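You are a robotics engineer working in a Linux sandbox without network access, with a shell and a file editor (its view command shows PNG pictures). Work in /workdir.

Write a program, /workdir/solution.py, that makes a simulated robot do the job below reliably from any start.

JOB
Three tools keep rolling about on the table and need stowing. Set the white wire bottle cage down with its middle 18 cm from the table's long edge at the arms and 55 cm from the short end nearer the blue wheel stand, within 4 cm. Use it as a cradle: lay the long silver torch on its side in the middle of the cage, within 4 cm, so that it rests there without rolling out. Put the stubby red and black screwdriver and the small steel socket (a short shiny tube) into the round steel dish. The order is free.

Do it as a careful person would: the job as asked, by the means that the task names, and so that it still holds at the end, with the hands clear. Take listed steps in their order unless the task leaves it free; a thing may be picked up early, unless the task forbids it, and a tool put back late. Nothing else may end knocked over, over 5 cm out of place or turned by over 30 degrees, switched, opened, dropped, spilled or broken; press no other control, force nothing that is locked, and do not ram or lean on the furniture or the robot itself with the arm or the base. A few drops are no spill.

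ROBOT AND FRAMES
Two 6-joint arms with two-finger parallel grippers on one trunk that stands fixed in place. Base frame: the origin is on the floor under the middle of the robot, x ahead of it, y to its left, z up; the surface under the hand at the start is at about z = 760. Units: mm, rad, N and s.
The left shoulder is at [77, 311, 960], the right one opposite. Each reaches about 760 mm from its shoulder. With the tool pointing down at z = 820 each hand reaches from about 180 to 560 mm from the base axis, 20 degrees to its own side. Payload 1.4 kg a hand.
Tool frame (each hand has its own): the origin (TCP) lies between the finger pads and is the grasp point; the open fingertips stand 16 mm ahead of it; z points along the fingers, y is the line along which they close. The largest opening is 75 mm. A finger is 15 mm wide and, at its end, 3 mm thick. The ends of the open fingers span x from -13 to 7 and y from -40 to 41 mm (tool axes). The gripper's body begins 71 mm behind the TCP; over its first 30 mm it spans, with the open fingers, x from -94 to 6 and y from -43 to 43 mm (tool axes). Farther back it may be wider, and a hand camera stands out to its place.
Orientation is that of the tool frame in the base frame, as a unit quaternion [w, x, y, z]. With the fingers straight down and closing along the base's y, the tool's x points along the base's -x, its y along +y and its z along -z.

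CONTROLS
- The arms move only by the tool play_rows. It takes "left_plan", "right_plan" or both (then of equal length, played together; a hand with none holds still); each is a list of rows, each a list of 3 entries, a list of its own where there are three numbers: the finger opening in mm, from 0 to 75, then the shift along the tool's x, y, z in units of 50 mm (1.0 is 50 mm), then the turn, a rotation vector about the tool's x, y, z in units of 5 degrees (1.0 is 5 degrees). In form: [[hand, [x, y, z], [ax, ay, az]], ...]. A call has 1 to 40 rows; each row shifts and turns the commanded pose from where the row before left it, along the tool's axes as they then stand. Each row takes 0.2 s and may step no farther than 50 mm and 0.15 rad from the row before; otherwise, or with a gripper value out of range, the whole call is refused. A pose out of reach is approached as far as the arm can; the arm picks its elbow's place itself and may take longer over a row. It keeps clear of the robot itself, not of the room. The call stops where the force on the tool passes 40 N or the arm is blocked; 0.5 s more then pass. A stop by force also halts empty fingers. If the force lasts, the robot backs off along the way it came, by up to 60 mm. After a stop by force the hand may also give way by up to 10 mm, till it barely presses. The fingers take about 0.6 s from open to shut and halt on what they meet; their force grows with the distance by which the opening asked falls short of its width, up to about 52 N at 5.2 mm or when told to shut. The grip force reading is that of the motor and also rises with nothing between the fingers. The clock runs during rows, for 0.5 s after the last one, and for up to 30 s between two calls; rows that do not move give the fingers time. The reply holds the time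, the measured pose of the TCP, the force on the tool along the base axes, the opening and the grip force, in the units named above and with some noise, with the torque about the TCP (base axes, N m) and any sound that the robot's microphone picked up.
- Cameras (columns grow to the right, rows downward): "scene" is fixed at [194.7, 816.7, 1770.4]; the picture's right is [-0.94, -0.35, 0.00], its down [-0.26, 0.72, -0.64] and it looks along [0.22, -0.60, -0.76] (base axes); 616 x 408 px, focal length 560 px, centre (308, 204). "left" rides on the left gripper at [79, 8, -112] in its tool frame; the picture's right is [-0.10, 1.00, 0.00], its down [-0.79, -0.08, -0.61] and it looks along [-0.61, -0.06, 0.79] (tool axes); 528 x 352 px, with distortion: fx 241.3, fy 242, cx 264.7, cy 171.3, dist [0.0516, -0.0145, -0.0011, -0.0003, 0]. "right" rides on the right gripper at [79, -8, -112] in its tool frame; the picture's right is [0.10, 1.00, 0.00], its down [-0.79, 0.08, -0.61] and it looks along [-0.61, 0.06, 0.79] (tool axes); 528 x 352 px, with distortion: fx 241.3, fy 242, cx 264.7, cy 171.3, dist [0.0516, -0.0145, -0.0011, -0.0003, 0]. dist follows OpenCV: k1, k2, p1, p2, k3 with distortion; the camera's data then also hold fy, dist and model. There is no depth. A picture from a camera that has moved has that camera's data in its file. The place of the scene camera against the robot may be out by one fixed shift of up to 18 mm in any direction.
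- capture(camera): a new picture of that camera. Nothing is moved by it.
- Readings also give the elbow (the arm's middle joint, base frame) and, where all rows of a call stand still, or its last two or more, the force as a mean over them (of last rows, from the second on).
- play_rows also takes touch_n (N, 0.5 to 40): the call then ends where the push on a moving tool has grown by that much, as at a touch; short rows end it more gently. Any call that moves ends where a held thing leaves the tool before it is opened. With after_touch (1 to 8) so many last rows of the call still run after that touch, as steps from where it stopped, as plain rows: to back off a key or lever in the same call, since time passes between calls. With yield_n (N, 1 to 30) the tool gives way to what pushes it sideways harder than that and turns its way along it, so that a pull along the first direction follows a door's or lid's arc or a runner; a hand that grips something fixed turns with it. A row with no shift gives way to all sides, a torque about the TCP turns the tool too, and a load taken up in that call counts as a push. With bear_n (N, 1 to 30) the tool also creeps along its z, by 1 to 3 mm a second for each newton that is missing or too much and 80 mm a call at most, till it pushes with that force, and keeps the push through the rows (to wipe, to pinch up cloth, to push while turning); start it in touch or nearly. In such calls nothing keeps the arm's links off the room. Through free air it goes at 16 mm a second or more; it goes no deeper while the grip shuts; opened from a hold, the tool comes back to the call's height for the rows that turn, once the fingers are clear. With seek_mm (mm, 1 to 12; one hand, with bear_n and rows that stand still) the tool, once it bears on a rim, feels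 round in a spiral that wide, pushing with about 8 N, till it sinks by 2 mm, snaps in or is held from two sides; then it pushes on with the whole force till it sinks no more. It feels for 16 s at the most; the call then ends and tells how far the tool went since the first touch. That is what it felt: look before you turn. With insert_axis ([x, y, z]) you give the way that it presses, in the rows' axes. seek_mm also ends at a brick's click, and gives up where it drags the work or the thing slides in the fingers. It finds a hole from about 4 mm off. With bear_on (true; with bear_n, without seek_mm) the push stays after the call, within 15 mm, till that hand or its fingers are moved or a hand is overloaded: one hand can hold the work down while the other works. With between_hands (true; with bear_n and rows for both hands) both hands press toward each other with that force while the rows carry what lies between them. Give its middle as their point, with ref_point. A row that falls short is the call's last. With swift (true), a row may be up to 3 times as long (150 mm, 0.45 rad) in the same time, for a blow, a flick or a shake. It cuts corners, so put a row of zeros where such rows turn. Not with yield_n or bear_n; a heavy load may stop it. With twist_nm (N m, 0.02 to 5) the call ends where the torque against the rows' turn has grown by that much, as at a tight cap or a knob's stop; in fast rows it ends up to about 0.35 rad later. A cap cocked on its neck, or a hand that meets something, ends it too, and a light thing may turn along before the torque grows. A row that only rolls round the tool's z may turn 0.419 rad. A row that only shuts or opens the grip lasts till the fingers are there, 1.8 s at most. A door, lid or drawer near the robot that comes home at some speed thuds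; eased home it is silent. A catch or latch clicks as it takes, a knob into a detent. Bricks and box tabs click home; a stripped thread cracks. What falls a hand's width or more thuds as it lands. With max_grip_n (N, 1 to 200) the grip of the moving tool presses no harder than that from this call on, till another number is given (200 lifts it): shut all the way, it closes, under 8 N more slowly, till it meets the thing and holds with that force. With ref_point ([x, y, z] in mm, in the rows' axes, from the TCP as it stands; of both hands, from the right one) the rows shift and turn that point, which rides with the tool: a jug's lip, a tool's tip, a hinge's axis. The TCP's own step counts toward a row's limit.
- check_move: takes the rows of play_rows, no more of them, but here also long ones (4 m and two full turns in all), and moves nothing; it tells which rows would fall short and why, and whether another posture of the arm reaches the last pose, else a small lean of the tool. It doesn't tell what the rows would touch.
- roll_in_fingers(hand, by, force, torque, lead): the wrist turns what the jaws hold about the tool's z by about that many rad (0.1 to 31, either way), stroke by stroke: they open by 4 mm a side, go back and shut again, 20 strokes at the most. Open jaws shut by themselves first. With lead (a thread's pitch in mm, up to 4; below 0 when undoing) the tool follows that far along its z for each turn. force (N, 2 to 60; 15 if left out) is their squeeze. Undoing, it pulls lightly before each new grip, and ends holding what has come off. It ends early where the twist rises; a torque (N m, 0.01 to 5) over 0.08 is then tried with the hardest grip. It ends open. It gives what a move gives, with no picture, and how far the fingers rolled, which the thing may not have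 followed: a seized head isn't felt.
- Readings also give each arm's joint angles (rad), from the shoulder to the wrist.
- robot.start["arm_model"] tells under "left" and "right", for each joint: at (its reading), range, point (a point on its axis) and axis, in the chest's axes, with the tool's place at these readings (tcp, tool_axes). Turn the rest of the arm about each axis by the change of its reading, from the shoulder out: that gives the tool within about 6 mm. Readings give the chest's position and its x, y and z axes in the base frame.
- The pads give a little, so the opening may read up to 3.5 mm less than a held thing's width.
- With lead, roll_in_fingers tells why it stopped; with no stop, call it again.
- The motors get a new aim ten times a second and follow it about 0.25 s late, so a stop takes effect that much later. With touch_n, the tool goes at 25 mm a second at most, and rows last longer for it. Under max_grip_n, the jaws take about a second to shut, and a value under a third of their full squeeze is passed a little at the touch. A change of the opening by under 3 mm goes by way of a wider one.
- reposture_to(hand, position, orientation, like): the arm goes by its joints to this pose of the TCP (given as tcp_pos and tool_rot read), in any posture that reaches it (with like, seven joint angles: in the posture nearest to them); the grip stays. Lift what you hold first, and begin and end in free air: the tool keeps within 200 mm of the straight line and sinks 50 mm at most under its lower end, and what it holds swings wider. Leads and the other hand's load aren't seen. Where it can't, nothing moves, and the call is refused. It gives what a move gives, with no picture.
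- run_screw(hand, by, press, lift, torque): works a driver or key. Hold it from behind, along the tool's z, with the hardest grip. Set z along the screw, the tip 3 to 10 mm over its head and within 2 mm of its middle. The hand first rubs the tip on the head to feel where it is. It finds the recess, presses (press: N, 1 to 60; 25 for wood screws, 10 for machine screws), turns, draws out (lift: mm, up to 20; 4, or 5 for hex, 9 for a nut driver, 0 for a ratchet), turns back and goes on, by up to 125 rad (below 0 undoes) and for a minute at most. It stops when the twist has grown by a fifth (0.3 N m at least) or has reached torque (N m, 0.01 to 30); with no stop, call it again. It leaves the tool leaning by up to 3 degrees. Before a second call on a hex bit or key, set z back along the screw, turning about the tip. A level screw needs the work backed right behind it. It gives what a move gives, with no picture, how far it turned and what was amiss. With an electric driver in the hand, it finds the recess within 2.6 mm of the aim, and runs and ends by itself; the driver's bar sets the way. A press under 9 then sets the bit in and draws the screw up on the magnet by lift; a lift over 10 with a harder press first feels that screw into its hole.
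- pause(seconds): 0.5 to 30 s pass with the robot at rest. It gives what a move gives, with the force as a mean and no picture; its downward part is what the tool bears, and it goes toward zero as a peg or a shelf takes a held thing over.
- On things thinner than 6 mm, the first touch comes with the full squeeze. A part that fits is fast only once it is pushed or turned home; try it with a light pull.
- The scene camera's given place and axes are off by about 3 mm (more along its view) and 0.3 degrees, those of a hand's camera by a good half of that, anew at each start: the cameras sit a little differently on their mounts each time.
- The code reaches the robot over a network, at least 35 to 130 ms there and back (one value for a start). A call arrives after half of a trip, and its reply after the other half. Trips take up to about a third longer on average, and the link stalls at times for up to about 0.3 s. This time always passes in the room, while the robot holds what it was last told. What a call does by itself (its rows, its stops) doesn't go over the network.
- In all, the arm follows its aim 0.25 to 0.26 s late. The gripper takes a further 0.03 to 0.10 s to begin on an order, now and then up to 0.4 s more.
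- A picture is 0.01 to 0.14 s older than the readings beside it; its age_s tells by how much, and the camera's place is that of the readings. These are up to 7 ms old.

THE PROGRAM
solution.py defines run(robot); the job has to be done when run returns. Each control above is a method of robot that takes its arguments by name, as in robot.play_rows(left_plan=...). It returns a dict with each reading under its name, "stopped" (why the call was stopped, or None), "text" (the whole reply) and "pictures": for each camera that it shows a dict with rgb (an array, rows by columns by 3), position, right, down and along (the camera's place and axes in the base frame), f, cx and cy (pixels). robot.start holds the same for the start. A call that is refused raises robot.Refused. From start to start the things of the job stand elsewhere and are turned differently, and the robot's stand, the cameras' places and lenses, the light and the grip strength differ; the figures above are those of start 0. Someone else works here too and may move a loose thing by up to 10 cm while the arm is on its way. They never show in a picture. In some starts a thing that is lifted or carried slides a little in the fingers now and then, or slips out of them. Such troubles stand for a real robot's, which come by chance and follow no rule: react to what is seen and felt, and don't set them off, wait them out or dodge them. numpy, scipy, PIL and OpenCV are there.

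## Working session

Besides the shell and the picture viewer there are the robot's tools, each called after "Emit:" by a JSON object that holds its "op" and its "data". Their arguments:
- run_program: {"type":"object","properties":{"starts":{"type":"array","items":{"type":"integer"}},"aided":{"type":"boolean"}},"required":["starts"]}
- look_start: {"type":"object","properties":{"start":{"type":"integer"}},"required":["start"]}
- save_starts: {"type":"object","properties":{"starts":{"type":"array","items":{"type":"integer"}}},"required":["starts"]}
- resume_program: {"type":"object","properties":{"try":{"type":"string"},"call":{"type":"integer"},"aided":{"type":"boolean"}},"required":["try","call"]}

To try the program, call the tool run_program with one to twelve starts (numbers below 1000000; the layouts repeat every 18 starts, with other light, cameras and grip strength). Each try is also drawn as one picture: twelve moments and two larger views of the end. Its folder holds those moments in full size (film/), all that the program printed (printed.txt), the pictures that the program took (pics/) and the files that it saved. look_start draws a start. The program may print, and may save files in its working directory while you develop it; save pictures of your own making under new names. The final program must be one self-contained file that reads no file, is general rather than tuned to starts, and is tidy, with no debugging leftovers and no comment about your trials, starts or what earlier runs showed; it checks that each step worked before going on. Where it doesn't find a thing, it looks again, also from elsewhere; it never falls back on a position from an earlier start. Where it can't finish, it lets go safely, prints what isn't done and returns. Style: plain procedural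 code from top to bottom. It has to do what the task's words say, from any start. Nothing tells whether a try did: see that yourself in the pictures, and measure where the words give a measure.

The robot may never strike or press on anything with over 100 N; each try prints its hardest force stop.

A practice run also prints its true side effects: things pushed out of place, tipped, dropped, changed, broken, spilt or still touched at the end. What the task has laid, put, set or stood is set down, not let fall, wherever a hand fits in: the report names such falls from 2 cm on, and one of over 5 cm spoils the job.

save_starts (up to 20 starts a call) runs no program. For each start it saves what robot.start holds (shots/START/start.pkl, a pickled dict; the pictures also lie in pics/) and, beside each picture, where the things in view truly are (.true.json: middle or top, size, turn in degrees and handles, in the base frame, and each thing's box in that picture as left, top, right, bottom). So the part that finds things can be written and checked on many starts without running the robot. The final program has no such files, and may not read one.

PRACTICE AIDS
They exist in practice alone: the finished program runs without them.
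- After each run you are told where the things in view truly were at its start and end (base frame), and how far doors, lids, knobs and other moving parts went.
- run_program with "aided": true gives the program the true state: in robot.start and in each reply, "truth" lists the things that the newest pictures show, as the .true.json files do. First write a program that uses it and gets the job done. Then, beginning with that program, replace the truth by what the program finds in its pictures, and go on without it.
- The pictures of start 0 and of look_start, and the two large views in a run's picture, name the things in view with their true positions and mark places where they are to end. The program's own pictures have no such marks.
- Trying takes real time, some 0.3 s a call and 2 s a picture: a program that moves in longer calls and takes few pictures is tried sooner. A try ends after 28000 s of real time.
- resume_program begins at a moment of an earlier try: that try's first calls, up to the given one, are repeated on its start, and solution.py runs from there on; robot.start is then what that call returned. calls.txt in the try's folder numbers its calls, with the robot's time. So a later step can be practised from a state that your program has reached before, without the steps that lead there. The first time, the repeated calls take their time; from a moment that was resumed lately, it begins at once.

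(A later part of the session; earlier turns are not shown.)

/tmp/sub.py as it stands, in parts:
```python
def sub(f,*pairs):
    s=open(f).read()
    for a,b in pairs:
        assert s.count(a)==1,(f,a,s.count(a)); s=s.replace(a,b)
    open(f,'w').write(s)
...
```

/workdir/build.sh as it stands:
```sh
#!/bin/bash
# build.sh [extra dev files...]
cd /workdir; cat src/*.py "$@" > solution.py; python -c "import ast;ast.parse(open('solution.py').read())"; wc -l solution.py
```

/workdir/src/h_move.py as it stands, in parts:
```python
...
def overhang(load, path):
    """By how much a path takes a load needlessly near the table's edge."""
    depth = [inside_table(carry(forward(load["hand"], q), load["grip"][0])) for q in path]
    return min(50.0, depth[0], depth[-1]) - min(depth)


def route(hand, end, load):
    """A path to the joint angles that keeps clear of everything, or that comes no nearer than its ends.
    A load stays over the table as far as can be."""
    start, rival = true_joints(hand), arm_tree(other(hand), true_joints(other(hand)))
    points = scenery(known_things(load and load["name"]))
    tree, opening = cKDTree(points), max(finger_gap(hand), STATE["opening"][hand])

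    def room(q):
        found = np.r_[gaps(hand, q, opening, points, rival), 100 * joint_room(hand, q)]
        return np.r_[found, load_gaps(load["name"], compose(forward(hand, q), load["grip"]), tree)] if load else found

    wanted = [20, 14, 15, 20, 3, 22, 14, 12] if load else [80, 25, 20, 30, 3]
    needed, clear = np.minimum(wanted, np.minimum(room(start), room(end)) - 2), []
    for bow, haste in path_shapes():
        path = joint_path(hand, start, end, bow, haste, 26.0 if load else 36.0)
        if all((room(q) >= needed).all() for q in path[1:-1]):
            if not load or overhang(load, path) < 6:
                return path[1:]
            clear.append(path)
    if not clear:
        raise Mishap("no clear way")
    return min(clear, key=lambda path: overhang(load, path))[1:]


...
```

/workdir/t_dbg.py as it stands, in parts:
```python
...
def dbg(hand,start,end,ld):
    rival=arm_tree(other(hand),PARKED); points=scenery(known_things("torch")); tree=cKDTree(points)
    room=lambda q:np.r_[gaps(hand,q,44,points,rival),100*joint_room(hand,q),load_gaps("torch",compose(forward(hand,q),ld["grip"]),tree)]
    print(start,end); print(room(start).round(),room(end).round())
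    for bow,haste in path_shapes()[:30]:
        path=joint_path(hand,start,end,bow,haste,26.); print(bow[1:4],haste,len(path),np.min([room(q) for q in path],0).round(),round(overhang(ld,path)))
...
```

```bash
cd /workdir && export OMP_NUM_THREADS=1 && python - <<'EOF'
from sub import *
sub('src/h_move.py',('min(50.0, depth[0]','min(35.0, depth[0]'),('overhang(load, path) < 6','overhang(load, path) < 8'))
EOF
(for s in 0 4; do python t_plan2.py $s $((s+1)); done > /tmp/a.txt 2>&1 & for s in 5 9 15; do python t_plan2.py $s $((s+1)); done > /tmp/b.txt 2>&1; wait); cat /tmp/a.txt /tmp/b.txt; cat src/c_table.py | tail -12; cat src/d_map.py
```

```text
0  [rows 15 depth 129>129 h 35 0.0s] cage l | [rows 69 depth 34>34 h 160 3.7s] torch l | miss 0
4  [rows 10 depth 81>81 h 52 0.0s] cage l | [rows 23 depth 186>180 h 35 0.0s] cage r | [rows 4 depth 180>180 h 35 0.0s] cage r | [rows 59 depth 48>46 h 170 3.1s] torch l | miss 0
5  [rows 9 depth 128>128 h 35 0.0s] cage l | [rows 56 depth 52>35 h 107 0.2s] torch l | miss 0
9  [rows 12 depth 138>138 h 35 0.0s] cage l | [rows 65 depth 43>43 h 175 3.7s] torch l | miss 0
15  [rows 67 depth 198>82 h 54 0.1s] cage l | [rows 10 depth 58>58 h 101 0.0s] torch l | miss 0


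def inside_table(points):
    """How far points lie inside the two edges at the known corner."""
    corner, along, inward = STATE["table"]
    return np.minimum((points[..., :2] - corner) @ along, (points[..., :2] - corner) @ inward)


def table_point(from_end, from_edge):
    corner, along, inward = STATE["table"]
    return corner + from_end * along + from_edge * inward


# ---------------------------------------------------------------- self-calibration on the wood grain
#
# The joints read some degrees off and the scene camera stands off its given place. Matching the
# grain of the table top between pictures tells where each picture was truly taken from.

GRAIN_CORNER, GRAIN_SIZE, GRAIN_STEP = np.array([40.0, -680.0]), (540, 850), 2.0
PATCH = 12
SCENE_DOUBT = np.array([12.0, 12.0, 12.0, 0.006, 0.006, 0.006])
JOINT_PLAY = np.radians([0.15, 0.2, 0.2, 0.25, 0.25, 0.25])
# An arm's errors: its six joints, the shift of its camera, and the shift and the tilt of its root.
ARM_DOUBT = np.r_[np.radians([0.4, 0.5, 0.4, 3.0, 3.0, 3.0]), 1.8, 1.8, 1.0, 20.0, 20.0, 20.0, 0.005, 0.005]
ARM_USUAL = np.r_[np.zeros(13), -0.015]
TRIMMED_AT, TRIM_DOUBT = np.array([0.0, 0.0, 2.0, 1.14, np.pi / 2, 0.0]), 2.5


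def sag(q):
    upper, fore = np.sin(q[1]), np.sin(q[1] + q[2] - FOREARM_BEND)
    return np.array([0, 0.009 * upper + 0.005 * fore, 0.007 * fore, 0, 0, 0])


def root_pose(hand, errors):
    return READ_ROOT[hand][0] + errors[9:12], turn([errors[12], errors[13], 0], 1.0)


def camera_pose(view, errors):
    """Pose of a camera, given the errors of its arm or of its own place and turn."""
    hand = view["camera"]
    if hand == "scene":
        return view["given"][0] + errors[:3], turn(errors[3:6], 1.0) @ view["given"][1]
    tool = forward(hand, view["joints"] + errors[:6], root_pose(hand, errors))
    return compose(tool, shifted(STATE["mount"][hand], errors[6:9]))


def trim_miss(hand, errors):
    """How far the TCP lies from its reading in the middle of the arm's range, where it is trimmed to be right."""
    true = forward(hand, TRIMMED_AT + sag(TRIMMED_AT) + errors[:6], root_pose(hand, errors))
    return true[0] - forward(hand, TRIMMED_AT, READ_ROOT[hand])[0]


def wood_grain(view):
    """Top view of the grain at even contrast, and the mask of the bare wood."""
    grid = level_grid(GRAIN_CORNER, GRAIN_SIZE, GRAIN_STEP)
    pixels = project(view, grid)
    light = np.log(view["grey"] + 10)
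    light = sample(blur(light, 0.9) if view["pose"][0][2] < TABLE_Z + 300 else light, pixels)
    wood = (sample(view["free"], pixels) > 0.99) & is_steep(view, grid) & (inside_table(grid) > -10)
    if wood.sum() < 2000:
        return None, None
    wood &= light > np.percentile(light[wood], 70) - 0.6
    wood = cv2.erode(wood.astype(np.float32), disc(3))

    def mean(image, sigma):
        return blur(image * wood, sigma) / (blur(wood, sigma) + 1e-3)

    grain = (mean(light, 0.8) - mean(light, 4.0)) * wood
    return grain / np.sqrt(mean(grain ** 2, 6.0) + 0.004 ** 2), wood > 0


def match_grain(view, other, reach):
    """Rays to the same spots of the table in two views, or None."""
    share = cv2.blur((view["wood"] & other["wood"]).astype(np.float32), (2 * PATCH + 1,) * 2)
    spots = np.argwhere(share[PATCH:-PATCH:9, PATCH:-PATCH:9] > 0.65) * 9 + PATCH
    padded = np.pad(other["grain"], reach)
    pairs = []
    for y, x in spots[::len(spots) // 250 + 1]:
        patch = view["grain"][y - PATCH:y + PATCH + 1, x - PATCH:x + PATCH + 1]
        area = padded[y - PATCH:y + PATCH + 2 * reach + 1, x - PATCH:x + PATCH + 2 * reach + 1]
        fit = cv2.matchTemplate(area, patch, cv2.TM_CCORR) / ((patch ** 2).sum() + 100)
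        _, peak, _, (i, j) = cv2.minMaxLoc(fit)
        if peak > 0.33 and 0 < i < 2 * reach and 0 < j < 2 * reach:
            di = (fit[j, i + 1] - fit[j, i - 1]) / (4 * peak - 2 * fit[j, i + 1] - 2 * fit[j, i - 1] + 1e-6)
            dj = (fit[j + 1, i] - fit[j - 1, i]) / (4 * peak - 2 * fit[j + 1, i] - 2 * fit[j - 1, i] + 1e-6)
            pairs.append((x, y, x + i + di - reach, y + j + dj - reach))
    if len(pairs) < 15:
        return None
    pairs = np.array(pairs)
    agree = cv2.findHomography(pairs[:, :2], pairs[:, 2:], cv2.RANSAC, 0.9)[1].ravel() > 0
    if agree.sum() < max(15, 0.3 * len(pairs)):
        return None
    pairs = pairs[agree][::agree.sum() // 70 + 1]
    found = []
    for v, cells in ((view, pairs[:, :2]), (other, pairs[:, 2:])):
        points = np.c_[GRAIN_CORNER + GRAIN_STEP * cells, np.full(len(cells), TABLE_Z)]
        found.append(carry(inverse(v["grain pose"]), points))
    return found


def link_view(index, reach):
    """Match a view with the scene picture and with the hand pictures that overlap it most."""
    views = STATE["views"]
    view = views[index]
    STATE["links"] = [link for link in STATE["links"] if link[0] != index]
    shared = [(view["wood"] & other["wood"]).sum() for other in views[1:index]]
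    for k in [0] + list(np.argsort(shared)[::-1][:3] + 1):
        found = match_grain(view, views[k], reach)
        if found:
            STATE["links"].append((index, k, *found))


def adjust(rounds=2):
    """Least squares for the errors of both arms and of each view."""
    views, size = STATE["views"], len(ARM_DOUBT)
    x = np.concatenate([STATE["errors"][hand] for hand in SIDE] + [view["error"] for view in views])
    arms = {hand: np.arange(size) + k * size for k, hand in enumerate(SIDE)}
    doubt = np.r_[ARM_DOUBT, ARM_DOUBT, SCENE_DOUBT, np.tile(JOINT_PLAY, len(views) - 1)]
    usual = np.concatenate([ARM_USUAL, ARM_USUAL, np.zeros(6)] + [sag(view["joints"]) for view in views[1:]])
    prior, columns = np.eye(len(x)), [2 * size + np.arange(6)]
    for k, view in enumerate(views[1:], 1):
        prior[columns[0] + 6 * k, arms[view["camera"]][:6]] = -1
        columns.append(np.r_[columns[0] + 6 * k, arms[view["camera"]][6:]])
    prior, usual = prior / doubt[:, None], usual / doubt

    def nudged(c):
        return x[c] + np.vstack([np.zeros(len(c)), 1e-5 * np.eye(len(c))])

    def add(both, values, weight):
        change = (values[1:] - values[0]) / 1e-5
        np.add.at(normal, np.ix_(both, both), (change * weight) @ change.T)
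        np.add.at(slope, both, (change * weight) @ values[0])

    for _ in range(rounds):
        normal, slope = prior.T @ prior, prior.T @ (prior @ x - usual)
        for hand, c in arms.items():
            add(c, np.array([trim_miss(hand, errors) for errors in nudged(c)]), 1 / TRIM_DOUBT ** 2)
        poses = [[camera_pose(view, errors) for errors in nudged(c)] for view, c in zip(views, columns)]
        for a, b, rays_a, rays_b in STATE["links"]:
            hits_a = np.array([on_table(pose, rays_a).ravel() for pose in poses[a]])
            hits_b = np.array([on_table(pose, rays_b).ravel() for pose in poses[b]])
            misses = np.vstack([hits_a - hits_b[0], hits_a[0] - hits_b[1:]])
            blurring = 2.0 if b == 0 else np.repeat(np.hypot(rays_a[:, 2], rays_b[:, 2]), 2) / 350
            add(np.r_[columns[a], columns[b]], misses, 1 / (blurring ** 2 + misses[0] ** 2 / (1 + np.median(misses[0] ** 2))))
        x = x - np.linalg.solve(normal, slope)
    for hand, c in arms.items():
        STATE["errors"][hand], TRUE_ROOT[hand] = x[c], root_pose(hand, x[c])
    for view, c in zip(views, columns):
        view["error"], view["pose"] = x[c][:6], camera_pose(view, x[c])


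def lay_grain(view):
    view["grain"], view["wood"] = wood_grain(view)
    view["grain pose"] = view["pose"]
    return view["grain"] is not None


def calibrate_with(view):
    """Tie a hand picture to the earlier ones and renew what is known of that arm's errors."""
    if lay_grain(view):
        STATE["views"].append(view)
        for reach in (32, 10):
            link_view(len(STATE["views"]) - 1, reach)
            adjust()
            drift = np.linalg.norm(rotvec(view["pose"][1] @ view["grain pose"][1].T))
            if drift < 0.015 or not lay_grain(view):
                break
        if view["grain"] is None:
            STATE["views"].pop()
            STATE["links"] = [link for link in STATE["links"] if link[0] < len(STATE["views"])]
    STATE["offset"][view["camera"]] = view["error"] - sag(view["joints"])


def make_view(camera, picture):
    axes = np.array([picture["right"], picture["down"], picture["along"]], float).T
    view = {"camera": camera, "rgb": np.asarray(picture["rgb"])}
    view["given"] = np.array(picture["position"], float), Rotation.from_matrix(axes).as_matrix()
    view.update(STATE["lens"].setdefault(camera, lens(picture)))
    view["grey"] = view["rgb"].astype(np.float32).mean(2)
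    if camera == "scene":
        view["error"] = STATE["views"][0]["error"] if STATE["views"] else np.zeros(6)
        view["pose"] = camera_pose(view, view["error"])
    else:
        STATE["mount"].setdefault(camera, compose(inverse(read_pose(camera)), view["given"]))
        view["joints"] = solve_joints(camera, compose(view["given"], inverse(STATE["mount"][camera])), READ_ROOT[camera])
        if view["joints"] is None:
            view["joints"] = read_joints(camera)
        view["error"] = STATE["errors"][camera][:6] + sag(view["joints"])
        view["pose"] = camera_pose(view, np.r_[view["error"], STATE["errors"][camera][6:]])
    view["clear"] = unhidden(view)
    view["free"] = view["clear"] * masked(view, load_solids())
    return view


def masked(view, solids):
    """Mask of what some convex solids leave in view."""
    free = np.ones(view["shape"], np.float32)
    for solid in solids:
        ahead = solid[carry(inverse(view["pose"]), solid)[:, 2] > 20]
        if len(ahead) > len(solid) / 2:
            cv2.fillConvexPoly(free, cv2.convexHull(project(view, ahead).astype(np.int32)), 0)
    return cv2.erode(free, disc(4), borderValue=0)


def own_solids(opening):
    """What a hand's camera sees of that hand."""
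    return hand_solids(opening)[:3]


def slices(name, pose, swell=1.0):
    """A solid thing as convex parts."""
    points = carry(pose, SKIN[name] * [swell ** 0.3, swell, swell])
    return [points] if name == "dish" else [points[k:k + 24] for k in range(0, len(points) - 12, 12)]


def load_solids(tool=None):
    """Slices of the solid thing that a hand holds, at this tool pose or else where it is."""
    load = STATE["load"]
    if not load or load["name"] not in PROFILE:
        return []
    return slices(load["name"], compose(tool or tool_pose(load["hand"]), load["grip"]), 1.15)


def unhidden(view):
    """Mask of what the robot's own hands and arms leave in view."""
    solids = [box_corners(BEAM * [1, 0.1, 1]) + y * Y for y in np.arange(-387, 388, 86)]
    for hand in SIDE:
        if hand == view["camera"]:
            tool = forward(hand, view["joints"] + view["error"])
            solids += [carry(tool, part) for part in own_solids(finger_gap(hand))]
        else:
            solids += [carry(tool_pose(hand), part) for part in hand_solids(finger_gap(hand))]
            solids += arm_solids(hand, true_joints(hand))
    return masked(view, solids)


def look(camera):
    view = make_view(camera, STATE["robot"].capture(camera=camera)["pictures"][camera])
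    if camera in SIDE:
        calibrate_with(view)
    return dict(view)
```

```bash
cd /workdir && export OMP_NUM_THREADS=1 && sed -i 's/path_shapes()\[:30\]/path_shapes()[:12]/' t_dbg.py && for s in 0 4 9; do python t_dbg.py $s $((s+1)) | head -14; done
```

```text
[ 0.96  0.71  1.49  0.94  1.57 -1.57] [0.31 0.97 0.9  0.97 1.61 1.75]
[ 48.  77.  73. 236.  49.  38.  73.  80.] [ 83.  46. 227. 162.  31.  80.  34.  80.]
[ 0. -0.  0.] 1 71 [ 48.  15.  73. 152.  31.  26.  10.  80.] 73
[ 0. -0.  0.] 2.5 71 [ 48.  28.  73. 155.  31.  22.  12.  80.] 53
[ 0. -0.  0.] 6 63 [ 48.  25.  73. 152.  31.  21.  11.  80.] 55
[-0.05  0.    0.05] 1 71 [ 48.  30.  73. 159.  31.  38.  19.  80.] 79
[-0.05  0.    0.05] 2.5 71 [ 48.  46.  73. 161.  31.  38.  22.  80.] 59
[-0.05  0.    0.05] 6 63 [ 48.  37.  73. 156.  31.  38.  22.  80.] 61
[-0.05  0.03  0.02] 1 71 [ 48.  26.  73. 160.  31.  38.  17.  80.] 81
[-0.05  0.03  0.02] 2.5 71 [ 48.  41.  73. 161.  31.  38.  19.  80.] 60
[-0.05  0.03  0.02] 6 63 [ 48.  34.  73. 157.  31.  37.  19.  80.] 61
[-0.05 -0.03  0.08] 1 71 [ 48.  35.  73. 158.  31.  38.  22.  80.] 78
[-0.05 -0.03  0.08] 2.5 71 [ 48.  46.  73. 161.  31.  38.  24.  80.] 58
[-0.05 -0.03  0.08] 6 63 [ 48.  40.  73. 156.  31.  38.  25.  80.] 61
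[0.28 0.95 1.06 0.96 1.45 0.95] [ 0.73  0.86  1.08  0.92  1.47 -1.96]
[ 48.  66. 231. 205.  57.  38.  62.  80.] [ 88.  42. 196. 135.  10.  80.  35.  80.]
[ 0. -0.  0.] 1 60 [ 48.  16. 196. 134.  10.  10.   6.  80.] 43
[ 0. -0.  0.] 2.5 60 [ 48.  26. 194. 131.  10.  18.  10.  80.] 23
[ 0. -0.  0.] 6 55 [ 48.  20. 168. 133.  10.  23.  10.  80.] 12
[-0.05  0.    0.05] 1 60 [ 48.  34. 196. 135.  10.  33.  19.  80.] 48
[-0.05  0.    0.05] 2.5 60 [ 48.  40. 195. 135.  10.  38.  22.  80.] 29
[-0.05  0.    0.05] 6 55 [ 48.  28. 173. 135.  10.  38.  22.  80.] 19
[-0.05  0.03  0.02] 1 60 [ 48.  29. 196. 135.  10.  25.  16.  80.] 49
[-0.05  0.03  0.02] 2.5 60 [ 48.  37. 194. 135.  10.  32.  19.  80.] 30
[-0.05  0.03  0.02] 6 55 [ 48.  26. 169. 135.  10.  38.  19.  80.] 19
[-0.05 -0.03  0.08] 1 60 [ 48.  40. 196. 135.  10.  38.  23.  80.] 48
[-0.05 -0.03  0.08] 2.5 60 [ 48.  42. 195. 135.  10.  38.  25.  80.] 29
[-0.05 -0.03  0.08] 6 55 [ 48.  30. 177. 135.  10.  38.  25.  80.] 18
[0.4  0.83 1.29 1.03 1.57 1.45] [ 0.83  0.87  1.08  0.9   1.5  -1.86]
[ 47.  90. 229. 226.  51.  38.  57.  80.] [ 83.  39. 176. 130.  20.  80.  34.  80.]
[ 0. -0.  0.] 1 67 [ 47.  12. 163. 130.  20.  27.   9.  80.] 67
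[ 0. -0.  0.] 2.5 67 [ 47.  26. 145. 128.  20.  24.  11.  80.] 33
[ 0. -0.  0.] 6 61 [ 47.  24. 126. 130.  20.  24.  11.  80.] 13
[-0.05  0.    0.05] 1 67 [ 47.  29. 169. 130.  20.  38.  21.  80.] 73
[-0.05  0.    0.05] 2.5 67 [ 47.  39. 153. 130.  20.  38.  22.  80.] 40
[-0.05  0.    0.05] 6 61 [ 47.  32. 135. 130.  20.  38.  22.  76.] 20
[-0.05  0.03  0.02] 1 67 [ 47.  24. 164. 130.  20.  38.  18.  80.] 75
[-0.05  0.03  0.02] 2.5 67 [ 47.  39. 148. 130.  20.  38.  19.  80.] 41
[-0.05  0.03  0.02] 6 61 [ 47.  31. 130. 130.  20.  38.  19.  75.] 21
[-0.05 -0.03  0.08] 1 67 [ 47.  34. 173. 130.  20.  38.  23.  80.] 72
[-0.05 -0.03  0.08] 2.5 67 [ 47.  39. 157. 130.  20.  38.  25.  80.] 39
[-0.05 -0.03  0.08] 6 61 [ 47.  33. 141. 130.  20.  38.  25.  77.] 19
```

```bash
cd /workdir && ./build.sh devsrc/log.py
```

```text
1946 solution.py
```

Emit:
{"op": "run_program", "data": {"starts": [114,115,116,117,130,126], "aided": true}}

```text
start 114: the program ran to its end; ended at 263 s after 148 calls; force stops 0; side effects: none; picture: runs/023_start114/film.png
truly, at the start (base frame, mm): bottle cage middle [415.0, 433.0, 794.0], turned 84.0 degrees; table front strip top [315.0, 340.0, 760.0], turned -90.0 degrees; torch middle [213.0, 343.0, 782.0], turned 95.0 degrees; stubby screwdriver middle [226.0, 149.0, 776.0], turned -97.0 degrees; parts dish top [397.0, 131.0, 774.0], turned 89.0 degrees; 13 mm socket middle [299.0, -91.0, 774.0], turned 130.0 degrees; jockey wheel middle [474.0, -326.0, 767.0], turned -70.0 degrees; derailleur clamp band middle [486.0, -399.0, 790.0], turned to 0.0 degrees (shut 0.0, open 100.0); gear tray middle [491.0, -390.0, 777.0], turned 170.0 degrees; jockey wheel middle [544.0, -332.0, 767.0], turned -90.0 degrees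; front derailleur middle [486.0, -426.0, 782.0], turned -90.0 degrees; derailleur cage middle [472.0, -460.0, 806.0], slid to -0.0 (shut 0.0, open 12.0); 16-tooth sprocket middle [530.0, -110.0, 761.0], turned -90.0 degrees; 18-tooth sprocket middle [625.0, -100.0, 761.0], turned -70.0 degrees; saddle middle [479.0, -620.0, 793.0], turned -167.0 degrees; worn brake pad middle [526.0, 7.0, 765.0], turned -100.0 degrees
truly, at the end (base frame, mm): bottle cage middle [371.0, 350.0, 794.0], turned 72.0 degrees; table front strip top [315.0, 340.0, 760.0], turned -90.0 degrees; torch middle [376.0, 371.0, 787.0], turned 71.0 degrees; stubby screwdriver middle [410.0, 125.0, 790.0], turned -99.0 degrees; parts dish top [397.0, 131.0, 774.0], turned 89.0 degrees; 13 mm socket middle [375.0, 115.0, 788.0], turned 130.0 degrees; derailleur cage middle [472.0, -460.0, 806.0], slid to -0.0 (shut 0.0, open 12.0); derailleur clamp band middle [486.0, -399.0, 790.0], turned to 0.0 degrees (shut 0.0, open 100.0); front derailleur middle [486.0, -426.0, 782.0], turned -90.0 degrees; gear tray middle [491.0, -390.0, 777.0], turned 170.0 degrees; saddle middle [479.0, -620.0, 793.0], turned -167.0 degrees; jockey wheel middle [474.0, -326.0, 767.0], turned -70.0 degrees; bell lever middle [526.0, 468.0, 777.0], turned to -0.0 degrees (shut 0.0, open 20.0); bicycle bell middle [574.0, 485.0, 782.0], turned -70.0 degrees; jockey wheel middle [544.0, -332.0, 767.0], turned -90.0 degrees; tyre lever middle [560.0, 385.0, 764.0], turned 8.0 degrees
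truly, parts that move: derailleur clamp band turns from 0 (shut) to 100 (open) degrees: 0 at the start, 0 to 0 on the way, 0 at the end; derailleur cage slides from 0 (shut) to 12 (open) mm: -0 at the start, -0 to -0 on the way, -0 at the end; bell lever turns from 0 (shut) to 20 (open) degrees: -0 at the start, -0 to -0 on the way, -0 at the end; lamp key slides from 0 (shut) to 2 (open) mm: -0 at the start, -0 to -0 on the way, -0 at the end; left pedal spindle turns from 0 (shut) to 360 (open) degrees: -0 at the start, -0 to -0 on the way, -0 at the end; derailleur cable arm turns from 0 (shut) to 25 (open) degrees: -0 at the start, -0 to -0 on the way, -0 at the end; right pedal spindle turns from 0 (shut) to 360 (open) degrees: -0 at the start, -0 to -0 on the way, -0 at the end

start 115: the program ran to its end; ended at 315 s after 170 calls; force stops 0; side effects: none; picture: runs/023_start115/film.png
truly, at the start (base frame, mm): bottle cage middle [703.0, 262.0, 794.0], turned 103.0 degrees; table front strip top [499.0, 53.0, 760.0], turned -135.0 degrees; torch middle [435.0, 115.0, 782.0], turned 57.0 degrees; stubby screwdriver middle [246.0, -92.0, 776.0], turned -120.0 degrees; parts dish top [407.0, -124.0, 774.0], turned -135.0 degrees; 13 mm socket middle [234.0, -216.0, 774.0], turned -85.0 degrees; steel parts dish middle [407.0, -124.0, 781.0], turned -135.0 degrees; left pedal middle [502.0, -247.0, 772.0], turned -123.0 degrees; worn brake pad middle [412.0, -331.0, 765.0], turned -145.0 degrees; left pedal spindle middle [472.0, -294.0, 772.0], turned to -0.0 degrees (shut 0.0, open 360.0); new brake pad middle [453.0, -374.0, 765.0], turned -136.0 degrees; 16-tooth sprocket middle [332.0, -417.0, 761.0], turned -135.0 degrees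; tyre lever middle [643.0, -132.0, 764.0], turned -51.0 degrees; right pedal spindle middle [542.0, -352.0, 772.0], turned to -0.0 degrees (shut 0.0, open 360.0)
truly, at the end (base frame, mm): bottle cage middle [548.0, 19.0, 794.0], turned 85.0 degrees; table front strip top [499.0, 53.0, 760.0], turned -135.0 degrees; torch middle [549.0, 42.0, 786.0], turned 84.0 degrees; stubby screwdriver middle [415.0, -137.0, 790.0], turned -118.0 degrees; parts dish top [407.0, -124.0, 774.0], turned -135.0 degrees; 13 mm socket middle [374.0, -124.0, 788.0], turned -177.0 degrees; 16-tooth sprocket middle [332.0, -417.0, 761.0], turned -135.0 degrees; 18-tooth sprocket middle [407.0, -477.0, 761.0], turned -115.0 degrees; worn brake pad middle [412.0, -331.0, 765.0], turned -145.0 degrees; new brake pad middle [453.0, -374.0, 765.0], turned -136.0 degrees; jockey wheel middle [185.0, -584.0, 767.0], turned -135.0 degrees; worn brake pad middle [498.0, -421.0, 765.0], turned -127.0 degrees; 21-tooth sprocket middle [481.0, -537.0, 761.0], turned -95.0 degrees; left pedal spindle middle [472.0, -294.0, 772.0], turned to -0.0 degrees (shut 0.0, open 360.0); gear tray middle [107.0, -587.0, 777.0], turned 125.0 degrees; new brake pad middle [538.0, -464.0, 765.0], turned -118.0 degrees
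truly, parts that move: left pedal spindle turns from 0 (shut) to 360 (open) degrees: -0 at the start, -0 to -0 on the way, -0 at the end; right pedal spindle turns from 0 (shut) to 360 (open) degrees: -0 at the start, -0 to -0 on the way, -0 at the end; bell lever turns from 0 (shut) to 20 (open) degrees: -0 at the start, -0 to -0 on the way, -0 at the end; derailleur clamp band turns from 0 (shut) to 100 (open) degrees: 0 at the start, 0 to 0 on the way, 0 at the end

start 116: the program ran to its end; ended at 374 s after 226 calls; force stops 0; side effects: none; picture: runs/023_start116/film.png
truly, at the start (base frame, mm): bottle cage middle [706.0, 206.0, 794.0], turned 57.0 degrees; table front strip top [498.0, 53.0, 760.0], turned -135.0 degrees; torch middle [489.0, 154.0, 782.0], turned 46.0 degrees; stubby screwdriver middle [238.0, -86.0, 776.0], turned 52.0 degrees; parts dish top [407.0, -124.0, 774.0], turned -135.0 degrees; 13 mm socket middle [208.0, -174.0, 774.0], turned 42.0 degrees; steel parts dish middle [407.0, -124.0, 781.0], turned -135.0 degrees; left pedal middle [502.0, -247.0, 772.0], turned -123.0 degrees; worn brake pad middle [412.0, -331.0, 765.0], turned -145.0 degrees; left pedal spindle middle [472.0, -294.0, 772.0], turned to -0.0 degrees (shut 0.0, open 360.0); new brake pad middle [453.0, -374.0, 765.0], turned -136.0 degrees; 16-tooth sprocket middle [332.0, -417.0, 761.0], turned -135.0 degrees; right pedal spindle middle [542.0, -352.0, 772.0], turned to -0.0 degrees (shut 0.0, open 360.0); right pedal middle [587.0, -318.0, 772.0], turned -143.0 degrees; tyre lever middle [643.0, -131.0, 764.0], turned -51.0 degrees; worn brake pad middle [498.0, -421.0, 765.0], turned -127.0 degrees
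truly, at the end (base frame, mm): bottle cage middle [550.0, 20.0, 794.0], turned 60.0 degrees; table front strip top [498.0, 53.0, 760.0], turned -135.0 degrees; torch middle [559.0, 40.0, 787.0], turned 58.0 degrees; stubby screwdriver middle [417.0, -111.0, 790.0], turned 120.0 degrees; parts dish top [407.0, -124.0, 774.0], turned -135.0 degrees; 13 mm socket middle [382.0, -107.0, 788.0], turned 23.0 degrees; 16-tooth sprocket middle [332.0, -417.0, 761.0], turned -135.0 degrees; 18-tooth sprocket middle [407.0, -477.0, 761.0], turned -115.0 degrees; jockey wheel middle [141.0, -530.0, 767.0], turned -115.0 degrees; jockey wheel middle [185.0, -584.0, 767.0], turned -135.0 degrees; worn brake pad middle [412.0, -331.0, 765.0], turned -145.0 degrees; new brake pad middle [453.0, -374.0, 765.0], turned -136.0 degrees; gear tray middle [107.0, -587.0, 777.0], turned 125.0 degrees; worn brake pad middle [498.0, -421.0, 765.0], turned -127.0 degrees; 21-tooth sprocket middle [481.0, -537.0, 761.0], turned -95.0 degrees; left pedal spindle middle [472.0, -294.0, 772.0], turned to -0.0 degrees (shut 0.0, open 360.0)
truly, parts that move: left pedal spindle turns from 0 (shut) to 360 (open) degrees: -0 at the start, -0 to -0 on the way, -0 at the end; right pedal spindle turns from 0 (shut) to 360 (open) degrees: -0 at the start, -0 to -0 on the way, -0 at the end; bell lever turns from 0 (shut) to 20 (open) degrees: -0 at the start, -0 to -0 on the way, -0 at the end; derailleur cage slides from 0 (shut) to 12 (open) mm: -0 at the start, -0 to -0 on the way, -0 at the end; lamp key slides from 0 (shut) to 2 (open) mm: -0 at the start, -0 to -0 on the way, -0 at the end
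Trouble: the screwdriver slid to the fingertips.
Trouble: could not line up with the goal of the screwdriver.

start 117: the program ran to its end; ended at 311 s after 170 calls; force stops 0; side effects: none; picture: runs/023_start117/film.png
truly, at the start (base frame, mm): bottle cage middle [656.0, 126.0, 794.0], turned -149.0 degrees; table front strip top [499.0, -18.0, 760.0], turned -135.0 degrees; torch middle [424.0, 27.0, 782.0], turned 60.0 degrees; stubby screwdriver middle [274.0, -118.0, 776.0], turned 15.0 degrees; parts dish top [407.0, -194.0, 774.0], turned -135.0 degrees; 13 mm socket middle [310.0, -257.0, 774.0], turned 96.0 degrees; steel parts dish middle [407.0, -194.0, 781.0], turned -135.0 degrees; left pedal middle [502.0, -318.0, 772.0], turned -123.0 degrees; left pedal spindle middle [472.0, -365.0, 772.0], turned to -0.0 degrees (shut 0.0, open 360.0); worn brake pad middle [412.0, -402.0, 765.0], turned -145.0 degrees; new brake pad middle [453.0, -445.0, 765.0], turned -136.0 degrees; tyre lever middle [643.0, -202.0, 764.0], turned -51.0 degrees; 16-tooth sprocket middle [332.0, -488.0, 761.0], turned -135.0 degrees; right pedal spindle middle [542.0, -422.0, 772.0], turned to -0.0 degrees (shut 0.0, open 360.0); right pedal middle [587.0, -389.0, 772.0], turned -143.0 degrees; tyre lever middle [674.0, -180.0, 764.0], turned -44.0 degrees
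truly, at the end (base frame, mm): bottle cage middle [542.0, -52.0, 794.0], turned 119.0 degrees; torch middle [532.0, -34.0, 788.0], turned 120.0 degrees; stubby screwdriver middle [411.0, -181.0, 790.0], turned 19.0 degrees; parts dish top [407.0, -194.0, 774.0], turned -135.0 degrees; 13 mm socket middle [430.0, -211.0, 788.0], turned 17.0 degrees; 16-tooth sprocket middle [332.0, -488.0, 761.0], turned -135.0 degrees; worn brake pad middle [412.0, -402.0, 765.0], turned -145.0 degrees; 18-tooth sprocket middle [407.0, -548.0, 761.0], turned -115.0 degrees; new brake pad middle [453.0, -445.0, 765.0], turned -136.0 degrees; jockey wheel middle [141.0, -601.0, 767.0], turned -115.0 degrees; left pedal spindle middle [472.0, -365.0, 772.0], turned to -0.0 degrees (shut 0.0, open 360.0); worn brake pad middle [498.0, -492.0, 765.0], turned -127.0 degrees; jockey wheel middle [185.0, -655.0, 767.0], turned -135.0 degrees; left pedal middle [502.0, -318.0, 772.0], turned -123.0 degrees; derailleur clamp band middle [97.0, -661.0, 790.0], turned to 0.0 degrees (shut 0.0, open 100.0); right pedal spindle middle [542.0, -422.0, 772.0], turned to -0.0 degrees (shut 0.0, open 360.0)
truly, parts that move: left pedal spindle turns from 0 (shut) to 360 (open) degrees: -0 at the start, -0 to -0 on the way, -0 at the end; right pedal spindle turns from 0 (shut) to 360 (open) degrees: -0 at the start, -0 to -0 on the way, -0 at the end; derailleur clamp band turns from 0 (shut) to 100 (open) degrees: 0 at the start, 0 to 0 on the way, 0 at the end; bell lever turns from 0 (shut) to 20 (open) degrees: -0 at the start, -0 to -0 on the way, -0 at the end; lamp key slides from 0 (shut) to 2 (open) mm: -0 at the start, -0 to -0 on the way, -0 at the end

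start 130: the program ran to its end; ended at 486 s after 279 calls; force stops 0; side effects: none; picture: runs/023_start130/film.png
truly, at the start (base frame, mm): bottle cage middle [612.0, 167.0, 794.0], turned -59.0 degrees; table front strip top [534.0, 18.0, 760.0], turned -135.0 degrees; torch middle [472.0, 68.0, 782.0], turned 39.0 degrees; stubby screwdriver middle [306.0, -206.0, 776.0], turned -50.0 degrees; parts dish top [443.0, -150.0, 774.0], turned 138.0 degrees; 13 mm socket middle [383.0, -278.0, 774.0], turned 147.0 degrees; steel parts dish middle [443.0, -150.0, 781.0], turned 138.0 degrees; worn brake pad middle [448.0, -367.0, 765.0], turned -145.0 degrees; left pedal middle [537.0, -283.0, 772.0], turned -123.0 degrees; left pedal spindle middle [507.0, -330.0, 772.0], turned to -0.0 degrees (shut 0.0, open 360.0); new brake pad middle [489.0, -409.0, 765.0], turned -136.0 degrees; 16-tooth sprocket middle [368.0, -452.0, 761.0], turned -135.0 degrees; right pedal spindle middle [578.0, -387.0, 772.0], turned to -0.0 degrees (shut 0.0, open 360.0); right pedal middle [622.0, -353.0, 772.0], turned -143.0 degrees; tyre lever middle [679.0, -167.0, 764.0], turned -51.0 degrees; worn brake pad middle [533.0, -456.0, 765.0], turned -127.0 degrees
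truly, at the end (base frame, mm): bottle cage middle [581.0, -17.0, 794.0], turned 84.0 degrees; table front strip top [534.0, 18.0, 760.0], turned -135.0 degrees; torch middle [584.0, 5.0, 787.0], turned 85.0 degrees; stubby screwdriver middle [432.0, -161.0, 790.0], turned -59.0 degrees; parts dish top [443.0, -150.0, 774.0], turned 138.0 degrees; 13 mm socket middle [464.0, -131.0, 788.0], turned 157.0 degrees; 16-tooth sprocket middle [368.0, -452.0, 761.0], turned -135.0 degrees; jockey wheel middle [176.0, -565.0, 767.0], turned -115.0 degrees; jockey wheel middle [221.0, -620.0, 767.0], turned -135.0 degrees; 18-tooth sprocket middle [442.0, -513.0, 761.0], turned -115.0 degrees; worn brake pad middle [448.0, -367.0, 765.0], turned -145.0 degrees; derailleur clamp band middle [133.0, -626.0, 790.0], turned to 0.0 degrees (shut 0.0, open 100.0); new brake pad middle [489.0, -409.0, 765.0], turned -136.0 degrees; gear tray middle [142.0, -623.0, 777.0], turned 125.0 degrees; front derailleur middle [113.0, -645.0, 782.0], turned -135.0 degrees; worn brake pad middle [533.0, -456.0, 765.0], turned -127.0 degrees
truly, parts that move: left pedal spindle turns from 0 (shut) to 360 (open) degrees: -0 at the start, -0 to -0 on the way, -0 at the end; right pedal spindle turns from 0 (shut) to 360 (open) degrees: -0 at the start, -0 to -0 on the way, -0 at the end; bell lever turns from 0 (shut) to 20 (open) degrees: -0 at the start, -0 to -0 on the way, -0 at the end; lamp key slides from 0 (shut) to 2 (open) mm: -0 at the start, -0 to -0 on the way, -0 at the end; derailleur clamp band turns from 0 (shut) to 100 (open) degrees: 0 at the start, 0 to 0 on the way, 0 at the end

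start 126: the program ran to its end; ended at 315 s after 178 calls; force stops 0; side effects: none; picture: runs/023_start126/film.png
truly, at the start (base frame, mm): bottle cage middle [722.0, 216.0, 794.0], turned 103.0 degrees; table front strip top [534.0, 18.0, 760.0], turned -135.0 degrees; torch middle [400.0, 18.0, 782.0], turned -145.0 degrees; stubby screwdriver middle [278.0, -117.0, 776.0], turned -70.0 degrees; parts dish top [472.0, -152.0, 774.0], turned -45.0 degrees; 13 mm socket middle [354.0, -214.0, 774.0], turned 31.0 degrees; steel parts dish middle [472.0, -152.0, 781.0], turned -45.0 degrees; worn brake pad middle [448.0, -367.0, 765.0], turned -145.0 degrees; left pedal spindle middle [507.0, -330.0, 772.0], turned to -0.0 degrees (shut 0.0, open 360.0); left pedal middle [537.0, -283.0, 772.0], turned -123.0 degrees; 16-tooth sprocket middle [368.0, -452.0, 761.0], turned -135.0 degrees; new brake pad middle [489.0, -409.0, 765.0], turned -136.0 degrees; right pedal spindle middle [578.0, -387.0, 772.0], turned to -0.0 degrees (shut 0.0, open 360.0); worn brake pad middle [533.0, -456.0, 765.0], turned -127.0 degrees; right pedal middle [622.0, -353.0, 772.0], turned -143.0 degrees; 18-tooth sprocket middle [442.0, -513.0, 761.0], turned -115.0 degrees
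truly, at the end (base frame, mm): bottle cage middle [583.0, -24.0, 794.0], turned 101.0 degrees; table front strip top [534.0, 18.0, 760.0], turned -135.0 degrees; torch middle [576.0, 0.0, 785.0], turned 99.0 degrees; stubby screwdriver middle [485.0, -156.0, 790.0], turned -79.0 degrees; parts dish top [472.0, -152.0, 774.0], turned -45.0 degrees; 13 mm socket middle [445.0, -169.0, 788.0], turned 61.0 degrees; 16-tooth sprocket middle [368.0, -452.0, 761.0], turned -135.0 degrees; jockey wheel middle [176.0, -565.0, 767.0], turned -115.0 degrees; 18-tooth sprocket middle [442.0, -513.0, 761.0], turned -115.0 degrees; worn brake pad middle [448.0, -367.0, 765.0], turned -145.0 degrees; jockey wheel middle [221.0, -620.0, 767.0], turned -135.0 degrees; new brake pad middle [489.0, -409.0, 765.0], turned -136.0 degrees; derailleur clamp band middle [133.0, -626.0, 790.0], turned to 0.0 degrees (shut 0.0, open 100.0); gear tray middle [142.0, -623.0, 777.0], turned 125.0 degrees; worn brake pad middle [533.0, -456.0, 765.0], turned -127.0 degrees; left pedal spindle middle [507.0, -330.0, 772.0], turned to -0.0 degrees (shut 0.0, open 360.0)
truly, parts that move: left pedal spindle turns from 0 (shut) to 360 (open) degrees: -0 at the start, -0 to -0 on the way, -0 at the end; right pedal spindle turns from 0 (shut) to 360 (open) degrees: -0 at the start, -0 to -0 on the way, -0 at the end; derailleur cage slides from 0 (shut) to 12 (open) mm: -0 at the start, -0 to -0 on the way, -0 at the end; bell lever turns from 0 (shut) to 20 (open) degrees: -0 at the start, -0 to -0 on the way, -0 at the end; derailleur clamp band turns from 0 (shut) to 100 (open) degrees: 0 at the start, 0 to 0 on the way, 0 at the end
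```

```bash
cd /workdir && ls runs | tail -20 && wc -l src/*.py && cat build.sh notes.sh
```

```text
019_start5
020_start104
020_start105
020_start106
020_start107
020_start108
020_start109
021_start109
021_start110
021_start111
021_start112
021_start113
021_start16
022_start109
023_start114
023_start115
023_start116
023_start117
023_start126
023_start130
  104 src/a_head.py
   60 src/b_cam.py
   72 src/c_table.py
  230 src/d_map.py
   84 src/e_body.py
  109 src/f_shapes.py
  295 src/g_plan.py
  197 src/h_move.py
  230 src/i_see.py
  158 src/j_track.py
  348 src/k_jobs.py
 1887 total
#!/bin/bash
# build.sh [extra dev files...]
cd /workdir; cat src/*.py "$@" > solution.py; python -c "import ast;ast.parse(open('solution.py').read())"; wc -l solution.py
#!/bin/bash
# notes.sh RUN [grep pattern]
cut -c1-250 runs/$1/notes.txt | sed 's/| lost \[\]//; s/ tilt 0\/0//g; s/ y-\?0 / /g; s/\. / /g; s/  */ /g; s/\[ /[/g' | grep -E "${2:-.}"
```

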